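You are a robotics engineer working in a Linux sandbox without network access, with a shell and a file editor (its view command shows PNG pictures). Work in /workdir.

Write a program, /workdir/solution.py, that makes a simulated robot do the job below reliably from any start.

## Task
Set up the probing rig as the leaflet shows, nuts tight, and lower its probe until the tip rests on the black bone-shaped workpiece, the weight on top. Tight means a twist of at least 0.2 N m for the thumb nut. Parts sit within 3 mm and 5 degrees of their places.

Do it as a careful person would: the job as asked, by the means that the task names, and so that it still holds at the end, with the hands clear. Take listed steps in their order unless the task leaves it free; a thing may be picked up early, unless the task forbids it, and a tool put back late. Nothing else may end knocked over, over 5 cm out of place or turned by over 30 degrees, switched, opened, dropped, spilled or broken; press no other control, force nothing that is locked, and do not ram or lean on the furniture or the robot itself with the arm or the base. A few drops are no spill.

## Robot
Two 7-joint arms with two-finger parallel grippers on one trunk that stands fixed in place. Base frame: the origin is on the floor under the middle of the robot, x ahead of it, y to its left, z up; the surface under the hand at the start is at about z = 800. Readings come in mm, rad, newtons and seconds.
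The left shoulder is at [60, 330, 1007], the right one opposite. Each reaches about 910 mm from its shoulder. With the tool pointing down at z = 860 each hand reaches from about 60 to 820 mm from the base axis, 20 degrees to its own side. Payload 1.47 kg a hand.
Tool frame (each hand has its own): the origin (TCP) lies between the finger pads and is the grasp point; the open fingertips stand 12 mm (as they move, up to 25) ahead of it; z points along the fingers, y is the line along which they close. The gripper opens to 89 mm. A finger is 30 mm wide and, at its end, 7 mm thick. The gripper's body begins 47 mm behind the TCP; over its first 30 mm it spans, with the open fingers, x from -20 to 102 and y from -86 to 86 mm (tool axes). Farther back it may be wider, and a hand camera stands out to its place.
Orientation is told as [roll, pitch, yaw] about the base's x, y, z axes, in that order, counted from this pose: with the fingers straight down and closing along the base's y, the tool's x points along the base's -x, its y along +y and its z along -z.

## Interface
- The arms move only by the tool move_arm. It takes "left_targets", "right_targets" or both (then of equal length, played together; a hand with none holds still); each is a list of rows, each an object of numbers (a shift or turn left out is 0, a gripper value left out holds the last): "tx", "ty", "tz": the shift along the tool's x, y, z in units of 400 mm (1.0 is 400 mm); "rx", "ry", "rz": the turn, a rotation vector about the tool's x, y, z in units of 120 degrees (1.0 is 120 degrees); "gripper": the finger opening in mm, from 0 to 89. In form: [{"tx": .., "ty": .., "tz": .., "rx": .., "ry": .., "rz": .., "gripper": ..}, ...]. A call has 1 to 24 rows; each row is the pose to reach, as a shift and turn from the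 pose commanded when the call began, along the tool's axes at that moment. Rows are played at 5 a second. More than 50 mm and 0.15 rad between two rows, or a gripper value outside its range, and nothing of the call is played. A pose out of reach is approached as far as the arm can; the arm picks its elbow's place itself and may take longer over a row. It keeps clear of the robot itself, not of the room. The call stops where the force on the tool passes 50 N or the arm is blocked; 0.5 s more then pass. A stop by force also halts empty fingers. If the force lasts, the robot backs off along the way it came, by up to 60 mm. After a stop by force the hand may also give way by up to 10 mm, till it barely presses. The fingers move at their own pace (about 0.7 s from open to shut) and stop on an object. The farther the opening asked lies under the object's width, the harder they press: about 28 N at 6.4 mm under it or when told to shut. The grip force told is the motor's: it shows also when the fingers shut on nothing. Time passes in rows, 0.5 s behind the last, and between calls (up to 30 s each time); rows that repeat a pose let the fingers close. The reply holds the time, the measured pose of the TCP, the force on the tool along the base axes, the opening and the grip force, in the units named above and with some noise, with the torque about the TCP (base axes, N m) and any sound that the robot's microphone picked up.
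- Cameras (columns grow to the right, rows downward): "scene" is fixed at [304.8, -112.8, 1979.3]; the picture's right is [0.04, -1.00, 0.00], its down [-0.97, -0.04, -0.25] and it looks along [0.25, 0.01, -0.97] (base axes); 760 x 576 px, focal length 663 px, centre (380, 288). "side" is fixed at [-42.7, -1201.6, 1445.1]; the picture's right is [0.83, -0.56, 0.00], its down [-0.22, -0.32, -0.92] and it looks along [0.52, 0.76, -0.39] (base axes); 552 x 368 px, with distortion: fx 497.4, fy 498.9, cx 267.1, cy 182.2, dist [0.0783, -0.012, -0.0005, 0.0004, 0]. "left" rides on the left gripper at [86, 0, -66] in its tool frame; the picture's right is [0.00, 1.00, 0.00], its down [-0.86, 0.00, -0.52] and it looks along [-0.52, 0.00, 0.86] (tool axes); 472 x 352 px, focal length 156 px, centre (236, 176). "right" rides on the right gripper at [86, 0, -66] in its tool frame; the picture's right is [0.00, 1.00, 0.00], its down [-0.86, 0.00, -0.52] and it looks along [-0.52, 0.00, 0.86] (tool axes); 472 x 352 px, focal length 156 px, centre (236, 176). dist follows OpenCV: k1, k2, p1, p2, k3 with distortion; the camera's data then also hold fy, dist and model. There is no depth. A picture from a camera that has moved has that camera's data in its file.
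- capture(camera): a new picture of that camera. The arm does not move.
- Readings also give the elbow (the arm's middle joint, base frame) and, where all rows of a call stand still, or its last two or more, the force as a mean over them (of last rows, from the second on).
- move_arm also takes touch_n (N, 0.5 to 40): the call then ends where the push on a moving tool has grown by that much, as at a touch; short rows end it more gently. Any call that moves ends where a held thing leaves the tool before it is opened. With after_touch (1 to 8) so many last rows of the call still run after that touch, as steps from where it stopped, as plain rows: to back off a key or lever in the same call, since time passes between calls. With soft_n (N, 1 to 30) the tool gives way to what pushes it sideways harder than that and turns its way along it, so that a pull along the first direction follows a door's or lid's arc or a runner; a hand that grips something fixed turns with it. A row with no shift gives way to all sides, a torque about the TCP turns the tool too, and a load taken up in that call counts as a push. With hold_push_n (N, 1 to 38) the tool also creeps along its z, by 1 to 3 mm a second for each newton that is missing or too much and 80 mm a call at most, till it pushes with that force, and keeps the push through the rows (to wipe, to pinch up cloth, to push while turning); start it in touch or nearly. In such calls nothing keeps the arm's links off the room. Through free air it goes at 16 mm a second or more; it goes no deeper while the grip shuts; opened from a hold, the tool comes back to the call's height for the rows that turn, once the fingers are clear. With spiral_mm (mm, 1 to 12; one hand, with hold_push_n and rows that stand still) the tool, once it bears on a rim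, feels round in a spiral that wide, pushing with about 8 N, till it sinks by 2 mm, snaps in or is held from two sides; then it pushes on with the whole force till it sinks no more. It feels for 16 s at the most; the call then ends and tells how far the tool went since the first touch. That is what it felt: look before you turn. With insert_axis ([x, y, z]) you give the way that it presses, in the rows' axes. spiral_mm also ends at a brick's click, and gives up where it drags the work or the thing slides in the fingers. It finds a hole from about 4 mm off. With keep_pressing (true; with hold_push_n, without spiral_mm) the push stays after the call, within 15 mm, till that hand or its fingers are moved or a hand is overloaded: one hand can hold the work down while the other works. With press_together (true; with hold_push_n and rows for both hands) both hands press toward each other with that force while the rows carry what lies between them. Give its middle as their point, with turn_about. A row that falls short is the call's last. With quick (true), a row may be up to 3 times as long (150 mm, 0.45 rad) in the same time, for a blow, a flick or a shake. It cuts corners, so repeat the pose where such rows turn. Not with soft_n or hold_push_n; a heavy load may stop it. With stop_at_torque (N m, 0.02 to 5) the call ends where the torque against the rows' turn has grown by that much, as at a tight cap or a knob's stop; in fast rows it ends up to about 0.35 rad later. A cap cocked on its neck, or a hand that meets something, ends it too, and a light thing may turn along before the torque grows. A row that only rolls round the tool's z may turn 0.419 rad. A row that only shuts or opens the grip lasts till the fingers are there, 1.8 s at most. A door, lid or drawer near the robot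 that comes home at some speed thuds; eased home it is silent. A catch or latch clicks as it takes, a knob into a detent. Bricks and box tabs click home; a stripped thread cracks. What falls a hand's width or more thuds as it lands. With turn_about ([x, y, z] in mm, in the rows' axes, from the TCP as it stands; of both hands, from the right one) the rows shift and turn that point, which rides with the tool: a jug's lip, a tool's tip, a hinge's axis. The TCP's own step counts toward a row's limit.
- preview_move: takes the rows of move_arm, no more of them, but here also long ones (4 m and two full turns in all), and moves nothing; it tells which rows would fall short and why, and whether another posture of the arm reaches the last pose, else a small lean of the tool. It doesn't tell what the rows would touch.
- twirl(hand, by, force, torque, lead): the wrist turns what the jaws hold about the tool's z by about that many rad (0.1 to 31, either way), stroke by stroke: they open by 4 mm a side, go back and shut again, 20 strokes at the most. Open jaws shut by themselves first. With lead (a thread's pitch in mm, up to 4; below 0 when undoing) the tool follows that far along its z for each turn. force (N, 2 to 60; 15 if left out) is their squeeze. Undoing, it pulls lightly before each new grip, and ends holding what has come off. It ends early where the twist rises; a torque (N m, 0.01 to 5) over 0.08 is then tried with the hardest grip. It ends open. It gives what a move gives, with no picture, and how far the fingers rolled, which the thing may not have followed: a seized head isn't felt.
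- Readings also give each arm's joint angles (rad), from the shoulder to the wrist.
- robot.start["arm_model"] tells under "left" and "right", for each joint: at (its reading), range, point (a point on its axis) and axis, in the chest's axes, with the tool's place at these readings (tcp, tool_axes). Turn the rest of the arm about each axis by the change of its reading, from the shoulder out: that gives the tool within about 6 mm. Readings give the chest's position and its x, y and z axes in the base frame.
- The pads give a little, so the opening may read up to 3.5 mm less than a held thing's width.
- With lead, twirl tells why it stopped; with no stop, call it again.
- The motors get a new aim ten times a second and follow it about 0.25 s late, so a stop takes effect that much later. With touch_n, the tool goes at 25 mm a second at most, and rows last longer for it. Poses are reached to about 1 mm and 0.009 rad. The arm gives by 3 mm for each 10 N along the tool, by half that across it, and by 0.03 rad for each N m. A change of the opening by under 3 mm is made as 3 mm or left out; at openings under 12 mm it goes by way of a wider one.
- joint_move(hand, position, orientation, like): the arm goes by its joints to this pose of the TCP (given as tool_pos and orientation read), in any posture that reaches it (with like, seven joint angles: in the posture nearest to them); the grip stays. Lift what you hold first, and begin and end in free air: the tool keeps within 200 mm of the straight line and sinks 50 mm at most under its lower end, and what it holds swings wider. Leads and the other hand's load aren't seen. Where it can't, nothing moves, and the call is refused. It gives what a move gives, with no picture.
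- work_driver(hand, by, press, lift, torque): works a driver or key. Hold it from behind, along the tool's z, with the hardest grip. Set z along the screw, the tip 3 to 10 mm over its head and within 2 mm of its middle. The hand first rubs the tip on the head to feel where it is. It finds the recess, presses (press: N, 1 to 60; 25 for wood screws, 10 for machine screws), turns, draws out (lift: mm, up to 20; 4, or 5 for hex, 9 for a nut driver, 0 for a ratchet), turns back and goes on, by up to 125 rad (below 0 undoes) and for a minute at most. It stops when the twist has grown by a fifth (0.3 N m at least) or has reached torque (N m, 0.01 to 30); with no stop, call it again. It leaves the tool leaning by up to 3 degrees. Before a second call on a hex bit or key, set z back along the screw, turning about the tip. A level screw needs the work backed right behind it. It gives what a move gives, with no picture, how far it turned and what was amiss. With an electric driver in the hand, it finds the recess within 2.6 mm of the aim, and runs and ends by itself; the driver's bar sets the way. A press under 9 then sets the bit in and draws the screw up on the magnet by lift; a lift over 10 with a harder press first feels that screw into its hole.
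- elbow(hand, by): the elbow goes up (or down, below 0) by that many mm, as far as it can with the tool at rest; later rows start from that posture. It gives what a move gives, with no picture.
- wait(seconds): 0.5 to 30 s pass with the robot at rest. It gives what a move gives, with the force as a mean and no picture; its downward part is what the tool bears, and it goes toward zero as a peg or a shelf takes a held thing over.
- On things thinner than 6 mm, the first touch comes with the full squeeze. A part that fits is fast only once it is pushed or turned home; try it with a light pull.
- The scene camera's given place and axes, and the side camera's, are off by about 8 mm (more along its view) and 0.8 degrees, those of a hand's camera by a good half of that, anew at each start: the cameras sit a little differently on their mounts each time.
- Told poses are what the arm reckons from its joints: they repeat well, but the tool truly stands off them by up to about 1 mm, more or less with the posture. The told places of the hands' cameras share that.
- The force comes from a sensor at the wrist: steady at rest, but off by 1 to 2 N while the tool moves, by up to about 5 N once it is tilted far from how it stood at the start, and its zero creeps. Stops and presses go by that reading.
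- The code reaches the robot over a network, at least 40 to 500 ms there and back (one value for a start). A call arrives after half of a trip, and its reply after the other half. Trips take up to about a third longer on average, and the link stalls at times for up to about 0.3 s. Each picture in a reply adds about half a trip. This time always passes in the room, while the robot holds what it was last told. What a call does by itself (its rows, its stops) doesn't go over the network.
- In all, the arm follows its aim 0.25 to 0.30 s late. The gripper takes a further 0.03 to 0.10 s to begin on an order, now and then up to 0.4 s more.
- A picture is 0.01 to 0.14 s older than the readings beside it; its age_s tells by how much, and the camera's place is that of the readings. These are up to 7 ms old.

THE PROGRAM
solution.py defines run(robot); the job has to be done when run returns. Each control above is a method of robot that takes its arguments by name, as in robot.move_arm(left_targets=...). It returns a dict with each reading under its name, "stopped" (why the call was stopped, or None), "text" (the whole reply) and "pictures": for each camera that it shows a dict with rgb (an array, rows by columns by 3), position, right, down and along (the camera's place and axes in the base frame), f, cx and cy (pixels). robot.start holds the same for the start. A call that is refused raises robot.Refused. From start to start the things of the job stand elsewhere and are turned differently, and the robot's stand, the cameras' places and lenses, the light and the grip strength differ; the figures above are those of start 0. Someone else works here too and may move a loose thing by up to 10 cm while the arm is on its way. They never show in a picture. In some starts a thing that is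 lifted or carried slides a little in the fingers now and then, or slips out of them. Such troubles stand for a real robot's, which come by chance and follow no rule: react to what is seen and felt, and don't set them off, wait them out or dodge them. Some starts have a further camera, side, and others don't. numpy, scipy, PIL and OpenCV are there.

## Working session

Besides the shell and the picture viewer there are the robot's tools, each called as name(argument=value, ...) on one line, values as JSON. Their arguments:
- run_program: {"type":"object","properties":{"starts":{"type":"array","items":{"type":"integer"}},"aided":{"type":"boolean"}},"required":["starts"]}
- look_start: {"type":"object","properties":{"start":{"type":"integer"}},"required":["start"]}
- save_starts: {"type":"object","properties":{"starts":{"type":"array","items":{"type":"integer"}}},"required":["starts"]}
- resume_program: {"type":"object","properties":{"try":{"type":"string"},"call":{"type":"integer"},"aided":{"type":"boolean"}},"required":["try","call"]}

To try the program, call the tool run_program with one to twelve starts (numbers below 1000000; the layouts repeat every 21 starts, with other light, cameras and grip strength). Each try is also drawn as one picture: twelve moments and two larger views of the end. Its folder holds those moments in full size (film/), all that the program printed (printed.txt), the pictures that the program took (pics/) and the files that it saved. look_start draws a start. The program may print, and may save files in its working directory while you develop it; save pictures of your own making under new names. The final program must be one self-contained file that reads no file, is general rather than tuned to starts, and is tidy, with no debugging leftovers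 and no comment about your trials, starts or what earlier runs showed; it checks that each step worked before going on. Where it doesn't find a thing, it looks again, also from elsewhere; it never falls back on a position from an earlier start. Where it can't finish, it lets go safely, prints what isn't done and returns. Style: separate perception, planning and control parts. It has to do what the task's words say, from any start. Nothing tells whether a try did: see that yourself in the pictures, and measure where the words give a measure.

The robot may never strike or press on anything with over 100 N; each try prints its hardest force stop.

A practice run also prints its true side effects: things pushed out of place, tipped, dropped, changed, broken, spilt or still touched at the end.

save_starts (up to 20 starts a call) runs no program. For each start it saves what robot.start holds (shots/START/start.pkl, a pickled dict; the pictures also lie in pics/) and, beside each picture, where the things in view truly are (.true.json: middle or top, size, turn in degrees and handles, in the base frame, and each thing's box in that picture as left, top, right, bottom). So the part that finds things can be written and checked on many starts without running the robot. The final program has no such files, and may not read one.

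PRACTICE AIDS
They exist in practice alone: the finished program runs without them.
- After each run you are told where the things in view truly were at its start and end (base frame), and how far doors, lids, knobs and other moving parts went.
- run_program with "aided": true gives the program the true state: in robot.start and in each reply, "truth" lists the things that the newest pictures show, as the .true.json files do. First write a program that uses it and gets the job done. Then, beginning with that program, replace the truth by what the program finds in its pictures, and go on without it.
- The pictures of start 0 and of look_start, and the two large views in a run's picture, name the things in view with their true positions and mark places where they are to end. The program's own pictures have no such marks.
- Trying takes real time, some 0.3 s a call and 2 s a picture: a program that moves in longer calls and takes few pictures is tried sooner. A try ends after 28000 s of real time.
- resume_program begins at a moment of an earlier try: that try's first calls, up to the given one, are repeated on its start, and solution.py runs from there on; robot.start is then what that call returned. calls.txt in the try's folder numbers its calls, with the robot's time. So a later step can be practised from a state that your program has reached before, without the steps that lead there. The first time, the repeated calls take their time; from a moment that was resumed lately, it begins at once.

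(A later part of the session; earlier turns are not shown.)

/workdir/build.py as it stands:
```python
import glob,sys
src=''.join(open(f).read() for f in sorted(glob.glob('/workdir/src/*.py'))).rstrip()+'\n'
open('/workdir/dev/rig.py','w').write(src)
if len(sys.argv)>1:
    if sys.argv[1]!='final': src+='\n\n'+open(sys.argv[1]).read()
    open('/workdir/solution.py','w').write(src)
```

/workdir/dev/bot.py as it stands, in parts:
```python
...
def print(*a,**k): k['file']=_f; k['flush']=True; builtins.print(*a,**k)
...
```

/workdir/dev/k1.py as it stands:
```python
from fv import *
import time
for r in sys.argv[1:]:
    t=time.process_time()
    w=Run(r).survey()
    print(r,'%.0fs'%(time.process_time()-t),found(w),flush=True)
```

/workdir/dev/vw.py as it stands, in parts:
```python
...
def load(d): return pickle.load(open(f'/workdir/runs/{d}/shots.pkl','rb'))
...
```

```bash
cd /workdir && cat dev/dv.py | head -20; mkdir -p /tmp/old && cp dev/*.py /tmp/old/ && cat src_old_12/*.py > /tmp/old/rig.py && cd /tmp/old && grep -n "sys.path" dv.py fv.py; (timeout 500 python3 k1.py 049_start223 > k1a.txt 2>&1 & timeout 500 python3 k1.py 049_start251 > k1b.txt 2>&1; wait); cat k1a.txt k1b.txt; ls /workdir/runs/049_start223; cat /workdir/runs/049_start223/printed.txt /workdir/runs/049_start251/printed.txt
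```

```text
from rig import *
import rig,pickle,glob,sys,time,os
from data import draw,zoom,NAMES,SH
from vw import sheet
np.set_printoptions(precision=2,suppress=True,linewidth=200)
ALL=list(STUDS)+STEPS
if os.path.exists('/workdir/pics/a.png'): os.remove('/workdir/pics/a.png')
def mkworld(s):
    w=World.__new__(World); w.base,w.bench,w.trays,w.unexplored=s['base'],s['bench'],s['trays'],s['unexplored']; w.decoys=[Part(SH[n],P) for n,P in s.get('decoys',[])]; w.missed=[Part(SH[n],P) for n,P in s.get('missed',[])]
    w.loose=[Part(SH[n],*r) for n,*r in s['loose']]; w.mounted={ALL[i]:P for i,P in s['mounted'].items()}; return w
def rd(run): return sorted(glob.glob(f'/workdir/runs/{run}*'))[0]
def lv(run,n):
    n=min(ns(run),key=lambda k:abs(k-n))
    d=pickle.load(open(f'{rd(run)}/dbg/v{n:04d}.pkl','rb')); v=View(d['picture'],d['told'],d['seat'],d['tool'],d['opening']); v.rgb=d['picture']['rgb']; v.truth=d['truth']; v.n=n
    v.load=d['load'] and Part(SH[d['load'][0]],d['load'][1]); v.world=mkworld(d['world']); return v
def ns(run): return [int(f[-8:-4]) for f in sorted(glob.glob(f'{rd(run)}/dbg/v*.pkl'))]
def items(v): return [(p.shape,p.pose) for p in v.world.things()]+([(v.load.shape,v.tool@v.load.pose,(0,0,255))] if v.load else [])
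if __name__=='__main__':
    run=sys.argv[1]; mode=sys.argv[2]; ims=[]
    for n in map(int,sys.argv[3:]):
049_start223 118s bone [731. 379. 819.] t0 0.62; bowe [729. 235. 819.] t0 0.59; roun [661. 417. 819.] t0 0.69; datu [660. 308. 834.] t0 0.50; dowe [543. 321. 821.] t0 0.65; dowe [543. 167. 821.] t0 0.61; dowe [777. 365. 821.] t0 0.55; dowe [619. 252. 827.] t0 0.53; dowe [586. 232. 827.] t0 0.42; prob [ 661. -215.  921.] t0 0.68; thum [ 558. -168.  814.] t0 0.66; colu [ 635. -164.  842.] t0 0.60; colu [ 673. -187.  817.] t90 0.38; brid [798.  20. 811.] t44 0.48;
049_start251 114s bone [730. 378. 819.] t0 0.70; bowe [738. 223. 819.] t0 0.71; roun [657. 400. 819.] t0 0.76; datu [549. 280. 828.] t0 0.55; dowe [541. 186. 821.] t0 0.72; dowe [632. 188. 827.] t0 0.66; dowe [564. 324. 827.] t0 0.65; dowe [681. 307. 827.] t0 0.63; dowe [619. 476. 806.] t90 0.47; prob [ 660. -217.  921.] t0 0.60; brid [ 770. -351.  815.] t35 0.47; weig [ 546. -379.  812.] t12 0.63; guid [ 648. -277.  819.] t0 0.59; thum [ 720. -160.  814.] t0 0.57; thum [ 570. -213.  814.] t0 0.53; colu [ 699. -308.  842.] t0 0.63; colu [ 612. -414.  842.] t0 0.56;
calls.txt
film
film.png
pics
printed.txt
solution.py
Trying again: the column slipped
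The rig is set up.
Trying again: the dowel is not seen in its place
Trying again: the fingers did not meet the bridge
The rig is set up.
```

```bash
cd /workdir && cat src/c_perception.py | sed -n 380,854p
```

```text
    wobble = 1e-3 if tilt(frame) < 1e-3 else 0.5 / shape.size
    found = fit(shape, frame, views, leeway(across, 0.3, wobble, min(0.1, across / shape.size)))
    found.pose = settled(shape, found.pose, ground)
    return found


def slide_along(shape, frame, views):
    """The best of the poses along the shape's long axis."""
    poses = frame @ pose(np.outer(np.arange(-12.0, 12.1, 1.5), UP if shape.round else [1.0, 0.0, 0.0]))
    return poses[np.argmax(score(shape, poses, views))]


def refine(shape, frame, views):
    wobble = min(0.15, 3.0 / shape.size)
    return fit(shape, frame, views, leeway(3.0, 3.0, wobble, wobble))


def attitudes(shape):
    """Sets of rotations in which a part may be found, the likeliest set first."""
    def all_round(count, lean_axis, leans):
        count //= 1 + (shape.reversible and leans[0] != 1.0)
        span = np.pi if shape.reversible and leans[0] != 1.0 else 2 * np.pi
        return np.vstack([about("z", np.arange(count) * span / count) @ about(lean_axis, lean) for lean in leans])

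    if not shape.round:
        return [all_round(120 if shape is BRIDGE else 48, "x", leans) for leans in ([0.0], [-0.6, 0.6], [-1.57, 1.57])]
    lying = all_round(60 if shape is PROBE else 36 if shape is COLUMN else 24, "y", [np.pi / 2])
    if shape is PROBE:
        leaning = [all_round(48, "y", [lean]) for lean in (1.35, 1.15, 0.95, 0.75, 0.55, 0.35, 1.8, 2.0)]
        return [np.eye(3)[None], lying, *leaning]
    return [np.eye(3)[None], lying, all_round(16, "y", [1.0])] + [about("x", [np.pi])] * (shape in (BUSH, NUT))


def find_candidates(shape, views, ground, places, rotations, count):
    """Candidates for a part that rests at one of the places in about one of the rotations."""
    height = np.median(apply(resting_poses(shape, np.zeros((1, 3)), rotations), shape.anchor)[:, 2])
    poses = resting_poses(shape, likely_places(shape, views, places, height), rotations)
    poses = poses[ground.headroom(apply(poses, shape.core[::3]), 0.0) > -7.0]
    if not len(poses):
        return []
    starts = 10 + 4 * count if len(rotations) == 1 or not shape.round else 50
    poses = poses[best_apart(shape, poses, score(shape, poses, views, wide=True), starts, 9.0)]
    poses, scores = climb(shape, poses, views, np.array([2.0] * 3 + [min(0.15, 4.0 / shape.size)] * 3))
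    scores *= grounded(shape, poses, ground, 5.0)
    return judged(shape, poses[best_apart(shape, poses, scores, count + 3, 12.0)], views, ground)


def judged(shape, poses, views, ground):
    """Parts fitted from these rough poses, each with how well the views bear it out.

    The bridge is also tried with each of its holes in the place of the middle one, as they look much alike."""
    if shape is BRIDGE:
        poses = [frame @ pose([*centre, 0.0]) for frame in poses for centre, _ in shape.holes]
    fits = [refit_resting(shape, refine(shape, slide_along(shape, frame, views), views).pose, views, ground)
            for frame in poses]
    poses = np.array([found.pose for found in fits]).reshape(-1, 4, 4)
    scores = score(shape, poses, views) * grounded(shape, poses, ground)
    return [Part(shape, found.pose, float(np.sqrt(found.support * value))) for found, value in zip(fits, scores)]


def changed_places(before, after, known):
    """Places on the table where a fixed camera's picture has changed, but for the known parts; the plainest first."""
    after.hide_behind(known)
    excused = cv2.dilate(np.uint8(np.isfinite(after.depth)), np.ones((25, 25))) > 0
    change = np.abs(cv2.GaussianBlur(after.image - before.image, (0, 0), 0.7)).max(2)
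    change = cv2.GaussianBlur(np.maximum(change - 3.0 * np.median(change) - 6.0, 0.0) * ~excused, (0, 0), 4.0)
    rows, columns = np.nonzero((change == cv2.dilate(change, np.ones((61, 61)))) & (change > 0.4))
    order = np.argsort(-change[rows, columns])
    rays = at_height((np.c_[columns, rows][order] - after.centre) / after.focal, 1.0) @ after.camera[:3, :3].T
    return after.eye + rays * (TABLE_LEVEL + 12.0 - after.eye[2]) / rays[:, 2:]


class World:
    """What is known of the bench, the base and the parts.

    Parts are `loose` or `mounted`. A `missed` part was not seen again where it was, but its room stays barred until it
    turns up; `decoys` looked like parts and were none; `unexplored` is room where anything may stand."""

    SURE, LIKELY, PRESENT = 0.52, 0.36, 0.3

    def __init__(self, scene):
        """Starts from the scene camera's picture, which shows the bench and the base roughly."""
        places = lattice(np.arange(450.0, 850.0, 6.0), np.arange(-250.0, 250.0, 6.0), [TABLE_LEVEL])
        self.bench = self._best(find_in_scene(BENCH, scene, places, np.radians(np.arange(-9.0, 9.1, 1.5))), "bench")
        self.bench[2, 3] = TABLE_LEVEL
        places = apply(self.bench, lattice(np.arange(-280.0, 60.0, 6.0), np.arange(-200.0, 200.0, 6.0), [0.0]))
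        self.base = self._best(find_in_scene(BASE, scene, places, np.radians(np.arange(0.0, 180.0, 3.0))), "base")
        self.base[2, 3] = TABLE_LEVEL + BASE_THICKNESS
        self.trays = [self.bench @ pose([*place, 0.0]) for place in TRAY_PLACES]
        self.loose, self.missed, self.decoys = [], [], []
        self.mounted = {stud: pose(stud.place) for stud in STUDS}
        self.unexplored = [apply(self.bench, prism(TABLE_OUTLINE, 0.0, 85.0)),
                           apply(self.base, prism(BASE_OUTLINE, 0.0, STUD_HEIGHT)),
                           apply(self.trays[1], prism(circle(55.0, TUBE_PLACE), 0.0, TRAY_HEIGHT + PROBE.height))]

    @staticmethod
    def _best(poses, name):
        if not poses:
            raise Setback(f"the {name} was not found")
        return poses[0]

    def plates(self):
        return [Part(BOARD, self.bench), Part(PLATE, self.bench), Part(BASE, raised(self.base, -BASE_THICKNESS)),
                *(Part(TRAY, tray) for tray in self.trays)]

    def holders(self):
        return [Part(shape, tray @ pose([*place, TRAY_HEIGHT])) for tray, holders in zip(self.trays, TRAY_HOLDERS)
                for shape, place in holders]

    def things(self, *without):
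        """All that stands on the plates and the table, but for the given loose parts or steps' parts."""
        return (self.holders() + [part for part in self.loose if part not in without]
                + [Part(step.shape, self.base @ local) for step, local in self.mounted.items() if step not in without])

    def ground(self, things=()):
        return Terrain(TABLE_LEVEL, [piece for part in [*self.plates(), *things] for piece in part.pieces()])

    def terrain(self, *without):
        pieces = [piece for part in self.plates() + self.things(*without) + self.missed for piece in part.pieces()]
        return Terrain(TABLE_LEVEL, pieces + self.clutter() + self.unexplored)

    def clutter(self):
        """The room that is taken by things that do not belong to the job."""
        return [apply(self.bench, piece) for piece in BENCH_CLUTTER]

    def on_table(self, points, margin):
        places = apply(inverse(self.bench), points)[..., :2]
        return np.all((places > TABLE_OUTLINE.min(0) + margin) & (places < TABLE_OUTLINE.max(0) - margin), -1)

    @contextlib.contextmanager
    def unsure_of(self, step, spot=None):
        """Bars the table round a spot, or all of it, for a while, and the places where a tall part may stand unseen."""
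        outline = apply(self.bench, at_height(TABLE_OUTLINE, 0.0))[:, :2] if spot is None else circle(140.0, spot[:2])
        self.unexplored = [prism(outline, TABLE_LEVEL, TABLE_LEVEL + 85.0), *Part(step.shape, self.goal(step)).pieces()]
        if self.lacking(PROBE):
            stands = [self.probe_in_tube().pose] + ([self.goal(step)] if step.shape is PROBE else [])
            self.unexplored += [apply(stand, prism(circle(40.0), 0.0, PROBE.height)) for stand in stands]
        try:
            yield
        finally:
            self.unexplored = []

    def table_points(self, side, area):
        """Points over a stretch of the bench's left (0) or right (1) side, given by its ranges of x and y."""
        return apply(self.bench, lattice(*(np.arange(*span, 4.0) for span in area), [0.0]) * [1, 1 - 2 * side, 1])

    def probe_in_tube(self):
        return Part(PROBE, self.trays[1] @ pose([*TUBE_PLACE, TRAY_HEIGHT]))

    def miss(self, part, decoy=False):
        self.loose = [other for other in self.loose if other is not part]
        self.missed.append(part)
        if decoy:
            self.decoys.append(part)

    def snapshot(self):
        """Copies of the base and of all things as they stand now."""
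        return [copy.copy(part) for part in [Part(BASE, raised(self.base, -BASE_THICKNESS)), *self.things()]]

    def mask(self, views, without=None, load=None):
        """Prepares views for looking at one thing: the others hide what is behind them; their edges do not count."""
        high = isinstance(without, Step) and without.place[2] + without.shape.height > 90.0
        plates = [] if high or without is BASE else self.plates() + [Part(BASE_PRINT, self.base)]
        things = self.things(without)
        for view in views:
            view.hide_behind(things + ([Part(load.shape, view.tool @ load.pose)] if load else []), plates)

    def lacking(self, shape):
        """How many parts of this shape are neither mounted nor known to lie about."""
        return sum(step.shape is shape and step not in self.mounted for step in STEPS) - len(self.at_hand(shape))

    def at_hand(self, shape):
        return [part for part in self.loose if part.shape is shape]

    def doubtful(self):
        """The loose parts that were seen only from afar, and either not clearly or not standing upright."""
        return [part for part in self.loose
                if not part.examined and (part.support < self.SURE or tilt(part.pose) > 0.05)]

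    def in_the_way(self, step):
        """The loose parts that lie where a step's part is to go."""
        footprint = Terrain(0.0, Part(step.shape, self.goal(step)).pieces())
        return [part for part in self.loose if footprint.height(part.skin, 3.0).max() > 0.0]

    def lying_over(self, part):
        """The other loose parts that this one would lift with it."""
        footprint = Terrain(np.inf, part.pieces())
        return [other for other in self.loose
                if other is not part and np.sum(other.skin[:, 2] > footprint.height(other.skin) - 2.0) > 4]

    def review(self, step, views, spot, reach):
        """Finds anew what lies within reach of a spot, at a time when the given step is due."""
        if apart(self.base[:3, 3], spot) < reach + BASE.size and not self.follow_base(views):
            self.search_base(views)
        self.follow_swaying(views)
        for side, tray in enumerate(self.trays):
            if apart(tray[:3, 3], spot) < reach + TRAY.size:
                self.follow_tray(side, views)
        for part in [part for part in self.loose if apart(part.centre, spot) < reach]:
            if not self.follow_part(part, views):
                self.miss(part)
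        on_place = None
        if step not in self.mounted and self.lacking(step.shape) and apart(self.goal(step)[:3, 3], spot) < reach:
            on_place = self.find_on_place(step, views)
        points = spot + lattice(*[spaced(-reach, reach, 4.0)] * 2, [0.0])
        for shape in PART_SHAPES:
            rival = on_place.support + 0.1 if on_place and shape is step.shape else 0.0
            self.search(shape, views, points[apart(points, spot) <= reach], max(self.LIKELY, rival))
        if on_place and on_place.support > self.PRESENT and self.lacking(step.shape):
            self.loose.append(Part(step.shape, on_place.pose, examined=True))
        for part in self.loose:
            part.examined |= apart(part.centre, spot) < 40.0
            if step not in self.mounted and part.shape is step.shape and self.in_place(step, part.pose):
                self.loose = [other for other in self.loose if other is not part]
                self.mounted[step] = inverse(self.base) @ part.pose
        self.clear_missed(step, views)

    def clear_missed(self, step, views):
        """Frees the room of missed parts that have turned up, are plainly gone or would bar the step that is due."""
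        present = self.loose + [Part(step.shape, self.goal(step))]
        self.missed = [part for part in self.missed if self.lacking(part.shape) and not self.gone([part], views)
                       and not any(overlap(part, other) for other in present)]

    def search(self, shape, views, points, least=LIKELY, on_top=False):
        """Looks for the lacking parts of one shape over these points of the table, and notes those found.

        They are taken to rest on the table or a plate or, with `on_top`, also on other things."""
        if not self.lacking(shape):
            return
        ground = self.ground(self.things() if on_top else ())
        places = np.c_[points[:, :2], ground.height(points, 4.5)]
        earlier = [part.pose for part in self.missed if part.shape is shape and apart(points, part.centre).min() < 10.0]
        boards = [piece for plate in self.plates()[:2] for piece in plate.pieces()]
        foreign = Terrain(TABLE_LEVEL, boards + self.clutter())
        decoys = [decoy for decoy in self.decoys if decoy.shape is shape]
        candidates = []

        def add(parts, prior):
            for part in parts:
                part.support += prior - 0.12 * sum(overlap(part, decoy) for decoy in decoys)
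                part.support -= 0.1 * (foreign.height(part.centre) > TABLE_LEVEL)
                part.support -= 0.08 * (not self.on_table(part.centre, 15.0))
                if self.on_table(part.centre, -shape.size) and foreign.height(part.centre) < TABLE_LEVEL + 25.0:
                    candidates.append(part)

        self.mask(views)
        unmoved = judged(shape, earlier, views, ground)
        add(unmoved, 0.04)
        for rank, rotations in enumerate(attitudes(shape)):
            if self.lacking(shape):
                self.mask(views)
                add(find_candidates(shape, views, ground, places, rotations, self.lacking(shape)),
                    -0.015 * min(rank, 3) ** 1.5)
                self._accept(candidates, max(least, self.SURE))
        self._accept(candidates, least)
        self._accept([part for part in candidates if part in unmoved], least - 0.05)

    def _accept(self, candidates, least):
        for part in sorted(candidates, key=lambda candidate: -candidate.support):
            if (part.support >= least and self.lacking(part.shape)
                    and not any(overlap(part, other) for other in self.loose + self.things()[len(self.holders()):])):
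                self.loose.append(part)

    def follow_base(self, views, load=None):
        """Refits the base, which shifts at a touch; tells whether the views bear it out as far as they show it."""
        found = self._fit_base(self.base, views, load)
        if found.seen < 350.0:
            return True
        if found.support > 0.4:
            self.base = found.pose
        return found.support > 0.4

    def search_base(self, views, load=None):
        """Looks for the base round the place where it stood; tells whether it was found."""
        for view in views:
            view.hide_behind([Part(load.shape, view.tool @ load.pose)] if load else [])
        poses = around(raised(self.base, -BASE_THICKNESS), BASE.anchor, 126.0, 6.0, np.arange(-1.6, 1.6, 0.05))
        poses = poses[best_apart(BASE, poses, score(BASE, poses, views, wide=True), 6, 12.0, 0.1)]
        poses = raised(climb(BASE, poses, views, np.array([3.0, 3.0, 0.0, 0.0, 0.0, 0.025]))[0], BASE_THICKNESS)
        fits = [self._fit_base(frame @ pose(np.zeros(3), about("z", angle)), views, load)
                for frame in poses for angle in (0.0, np.pi)]
        best = max(fits, key=lambda found: found.support)
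        if best.support > 0.4:
            self.base = best.pose
        return best.support > 0.4

    def _fit_base(self, frame, views, load):
        known, self.base = self.base, frame
        self.mask(views, BASE, load)
        self.base = known
        return fit(BASE_PRINT, frame, views, leeway(2.0, turned=0.015), play=0.4,
                   extras=[Part(BASE, pose(-BASE_THICKNESS * UP))])

    def follow_tray(self, side, views):
        """Looks for a tray that the views should show and do not; what lies on it goes along with it."""
        for view in views:
            view.hide_behind([])
        before = self.trays[side]
        staying = fit(TRAY, before, views, leeway(2.0, turned=0.01))
        if staying.seen < 400.0 or staying.support > 0.45:
            return
        found = find_plate(TRAY, views, before, 104.0, 0.5)
        if found.seen > 400.0 and found.support > staying.support + 0.2:
            self.trays[side] = found.pose
            for part in self.loose:
                if np.all(np.abs(apply(inverse(before), part.centre)[:2]) < TRAY_OUTLINE.max(0)):
                    part.pose = found.pose @ inverse(before) @ part.pose
                    part.support, part.examined = self.LIKELY, False

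    def follow_part(self, part, views):
        """Refits a loose part; tells whether the views show it where it was or close by."""
        self.mask(views, part)
        shape, ground = part.shape, self.ground()
        found = refit_resting(shape, part.pose, views, ground)
        rivals = around(found.pose, shape.anchor, 15.0, 1.5, np.array([0.0, -4.0, 4.0, -8.0, 8.0]) / shape.size)
        merits = score(shape, rivals, views)
        if merits.max() > 1.3 * score(shape, found.pose[None], views)[0] + 0.03:
            found = refit_resting(shape, rivals[merits.argmax()], views, ground)
        if found.support < 0.45 and len(views) > 1:
            spread = np.array([3.0] * 3 + [min(0.15, 4.0 / shape.size)] * 3)
            rivals, merits = climb(shape, np.tile(found.pose, (6, 1, 1)), views, spread, rounds=8)
            rival = refit_resting(shape, refine(shape, rivals[merits.argmax()], views).pose, views, ground)
            if rival.support > found.support + 0.1 and grounded(shape, rival.pose, ground):
                found = rival
        if found.support < (0.22 if apart(apply(found.pose, shape.anchor), part.centre) < 6.0 else self.SURE):
            return False
        part.pose = found.pose
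        return True

    def gone(self, parts, views):
        """Those of the parts that the views should show and do not."""
        self.mask(views)
        fits = {part: fit(part.shape, part.pose, views, leeway(2.0, 2.0, 0.02, 0.02)) for part in parts
                if min(np.linalg.norm(part.centre - view.eye) for view in views) < 220.0}
        return [part for part, found in fits.items() if found.seen > 80.0 and found.support < 0.12]

    def fit_mounted(self, step, frame, views, spread, load=None):
        self.mask(views, step, load)
        return fit(step.shape, frame, views, spread, floor=apply(self.base, step.place)[2] + step.sunk - 1.0)

    def find_on_place(self, step, views):
        """Fits a step's part anywhere on its way down into its place and, if it sways, at any lean."""
        self.mask(views, step)
        goal, heights = self.goal(step), np.arange(0.0, step.stroke + 3.0, 1.0)
        poses, priors = raised(goal, heights), np.where(heights < step.thread + 1.5, 1.1, 1.0)
        spread = leeway(0.8, 1.0, 0.5 / step.shape.size, 0.25 / step.shape.size)
        if step.sways:
            spread, leaning = leeway(1.5, 1.0, 0.02), self._leaning_poses(step, views)
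            poses, priors = np.vstack([poses, leaning]), np.r_[priors, 1.1 - 0.4 * tilt(leaning)]
        found = self.fit_mounted(step, poses[np.argmax(score(step.shape, poses, views) * priors)], views, spread)
        if step.shape in WORKPIECES:
            found.support += 0.4 * (0.5 - self._print_showing(step, found.pose, views))
        return found

    def _leaning_poses(self, step, views):
        """Poses of a swaying part at every slight lean, and the likeliest of those in which it has fallen and sunk."""
        leans = np.sinh(np.arange(-27, 28) * 0.09) * 0.09
        moves = lattice([0.0], [0.0], [0.0], leans, leans, [0.0])
        poses = twisted(self.upright(step), moves, apply(self.base, GUIDE_CENTRE))
        fallen = poses[(tilt(poses) > 0.12) & (tilt(poses) < 0.55), None] @ pose(np.outer([0.0, -6.0, -12.0], UP))
        fallen = fallen.reshape(-1, 4, 4)
        fallen = fallen[np.argsort(-score(step.shape, fallen, views, wide=True))[:4]]
        return np.vstack([poses[tilt(poses) < 0.16], climb(step.shape, fallen, views, leeway(1.0, 1.5, 0.02))[0]])

    def _print_showing(self, step, frame, views):
        """How much of the base's print shows, from 0 to 1, where a step's part would hide it in this pose."""
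        fits = []
        for cover in ([], [Part(step.shape, frame)]):
            for view in views:
                view.hide_behind(self.things(step) + cover)
            fits.append(fit(BASE_PRINT, self.base, views, leeway(0.3), (1.0, 0.8)))
        bare, covered = fits
        shown = bare.support * (bare.seen + 30.0) - covered.support * (covered.seen + 30.0)
        return np.clip((shown + 10.0) / (max(bare.seen - covered.seen, 0.0) + 20.0), 0.0, 1.0)

    def in_place(self, step, frame):
        """Whether a step's part is in its place in this pose, anywhere on its thread or at any lean in its guide."""
        goal, shape = self.goal(step), step.shape
        if step.sways:
            real = apply(frame, shape.anchor) - apply(self.base, GUIDE_CENTRE)
            lean, planned = np.arccos(unit(real)[2]), step.place[2] + shape.anchor[2] - GUIDE_CENTRE[2]
            return lean < 0.6 and -3.0 - 16.0 * (lean > 0.12) < np.linalg.norm(real) - planned < 3.0
        goal = raised(goal, np.clip(frame[2, 3] - goal[2, 3], 0.0, step.thread))
        askew = tilt(frame) if shape.round else gap(frame, goal)[1]
        return np.linalg.norm(apply(frame, shape.anchor) - apply(goal, shape.anchor)) < 2.7 and askew < 0.08

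    def upright(self, step):
        """The pose of a swaying part when it stands plumb in the middle of the bridge's hole."""
        guide = next(other for other in STEPS if other.shape is BUSH)
        return raised(self.goal(guide), step.place[2] - guide.place[2])

    def offset(self, step):
        """How far, and which way, a mounted part's middle stands beside its place in the leaflet."""
        return self.base[:3, :2] @ (apply(self.mounted[step], step.shape.anchor) - step.place)[:2]

    def follow_swaying(self, views):
        """Refits the probe and the weight against the rest of the rig, as far as the views show them.

        A weight that is not known to lie elsewhere is looked for on the probe."""
        swaying, seen = [step for step in self.mounted if step.sways], []
        swaying += [step for step in STEPS if set(step.mates) & set(swaying) and self.lacking(step.shape)]
        views = [self._set_on_rig(view) for view in views if swaying]
        for step in swaying:
            found = self.find_on_place(step, views)
            if found.support > self.PRESENT and found.seen > 200.0 and self.in_place(step, found.pose):
                self.mounted[step] = inverse(self.base) @ found.pose
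                seen.append(step)
        if len(seen) == 2:
            probe, weight = seen
            on_top = Part(weight.shape, pose(np.subtract(weight.place, probe.place)))
            for view in views:
                view.hide_behind(self.things(*seen))
            found = fit(probe.shape, self.base @ self.mounted[probe], views, leeway(1.5, 0.5, 0.02), play=0.2,
                        floor=self.goal(probe)[2, 3], extras=[on_top])
            self.mounted[probe] = inverse(self.base) @ shifted(found.pose, -SIDE_VIEW_BIAS)
            self.mounted[weight] = self.mounted[probe] @ on_top.pose

    def _set_on_rig(self, view):
        """A copy of a view whose camera is moved to where the firm parts of the rig show that it was."""
        view = copy.copy(view)
        view.hide_behind(self.things())
        firm = [Part(step.shape, local) for step, local in self.mounted.items()
                if step.shape in (BRIDGE, NUT, BUSH, BALL)]
        found = fit(BASE_PRINT, self.base, [view], leeway(1.2, 1.0, 0.001, 0.001), (2.0, 1.5, 1.2, 1.0, 0.8, 0.8), 0.0,
                    extras=[Part(BASE, pose(-BASE_THICKNESS * UP)), *firm])
        view.correct(inverse(view.told) @ self.base @ inverse(found.pose) @ view.camera)
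        return view

    def follow_mates(self, step, views, load):
        """Refits the parts that a step's part goes onto."""
        for mate in step.mates:
            if mate not in STUDS:
                spread = leeway(0.7, 0.3, 0.01) if mate.sways else leeway(0.5, 0.3, 0.003, 0.005)
                found = self.fit_mounted(mate, self.base @ self.mounted[mate], views, spread, load)
                self.mounted[mate] = inverse(self.base) @ found.pose

    def goal(self, step):
        """Where a step's part is to go, given how its mates really stand."""
        frame = pose(step.place)
        if step.mates:
            tops = [mate.shape.height * UP for mate in step.mates]
            planned = np.array([mate.place + top for mate, top in zip(step.mates, tops)])
            real = np.array([apply(self.mounted[mate], top) for mate, top in zip(step.mates, tops)])
            turned = np.arctan2(*(real[-1] - real[0] + [1e-3, 0.0, 0.0])[1::-1])
            frame = pose(step.place + np.mean(real - planned, 0) * [1.0, 1.0, 0.0], about("z", turned))
        return self.base @ frame

    def follow_load(self, load, views, lifted_along):
        """The pose in which a held part now sits in the tool's frame.

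        The grasp tells its place better than a picture does, so that place stands unless the views plainly show that
        the part has swung or slid between the pads: against the way it was lifted, downwards, or in between."""
        for view in views:
            view.hide_behind([], self.plates() + self.things() + [Part(BASE_PRINT, self.base)])
        pads = np.array([0.0, 0.0, finger_reach(views[-1].opening) - 8.0])
        moves = lattice(np.arange(-3.0, 3.1, 1.0), [0.0], np.arange(-3.0, 18.1, 0.75),
                        [0.0], np.arange(-6, 7) * 0.04, [0.0])
        prior = np.exp(-np.abs(moves) @ [0.06, 0.0, 0.005, 0.0, 1.2, 0.0])
        unmoved = np.all(np.abs(moves) <= [1.1, 0.0, 1.6, 0.0, 0.01, 0.0], axis=1)
        slopes = [np.arctan2(-up[0], -up[2]) for up in (lifted_along, views[-1].tool[2, :3])]
        views = [view.from_tool() for view in views]
        options, staying = [], 0.0
        for axes in about("y", spaced(min(slopes), max(slopes), 0.6)):
            poses = twisted(load.pose, moves @ np.kron(np.eye(2), axes).T, pads)
            merits = score(load.shape, poses, views) * prior
            options.append((merits.max(), poses[merits.argmax()], axes))
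            staying = max(staying, merits[unmoved].max())
        merit, frame, axes = max(options, key=lambda option: option[0])
        if merit < 1.2 * staying + 0.02 or plainness(views[-1], load.shape, load.pose, frame) < 3.0:
            return load.pose
        spread = np.array([0.4, 0.2, 1.5, 0.003, 0.01, 0.003])
        return fit(load.shape, frame, views, spread, (1.5, 1.2, 1.0, 0.8, 0.8), 0.0, axes).pose
```

save_starts(starts=[251])

```text
shots/251: start.pkl, pics/000_scene.true.json, pics/000_right.true.json, pics/000_left.true.json, pics/000_side.true.json
```

```bash
cd /workdir && cp -r src src_old_13 && echo '{}' > cfg.json && python3 build.py final && awk 'length>120' solution.py | wc -l && grep -n "open(\|pickle\|import" solution.py && python3 -m pyflakes solution.py 2>&1 | head; cp solution.py dev/solution_053.py
```

```text
0
7:import contextlib
8:import copy
9:import functools
10:import itertools
11:import warnings
12:from dataclasses import dataclass
14:import cv2
15:import numpy as np
16:from scipy.optimize import least_squares
17:from scipy.spatial.transform import Rotation
323:        return points, tangents, lengths * self._open(points, eye), places, areas * self._open(places, eye), tones
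325:    def _open(self, points, eye):
python3.13: No module named pyflakes
```

```bash
cd /workdir && python3 - <<'X'
import json
d=json.load(open('shots/251/pics/000_scene.true.json'))
T=d if isinstance(d,list) else d.get('things',d)
for t in T:
    if 'bridge' in t['name'] or 'tray' in t['name']: print(t)
X
```

```text
{'name': 'bridge column', 'centre': [698.0, -308.0, 842.0], 'size': [22.0, 22.0, 72.0], 'yaw': 142.0, 'tilt': 0, 'foot_top_z': [806.0, 878.0], 'box': [529, 297, 549, 318]}
{'name': 'bridge column', 'centre': [611.0, -414.0, 842.0], 'size': [22.0, 22.0, 72.0], 'yaw': 127.0, 'tilt': 0, 'foot_top_z': [806.0, 878.0], 'box': [574, 355, 598, 374]}
{'name': 'probe bridge', 'centre': [769.0, -373.0, 815.0], 'size': [234.0, 34.0, 12.0], 'yaw': 88.0, 'tilt': 35, 'foot_top_z': [800.0, 829.0], 'box': [516, 265, 634, 310]}
```

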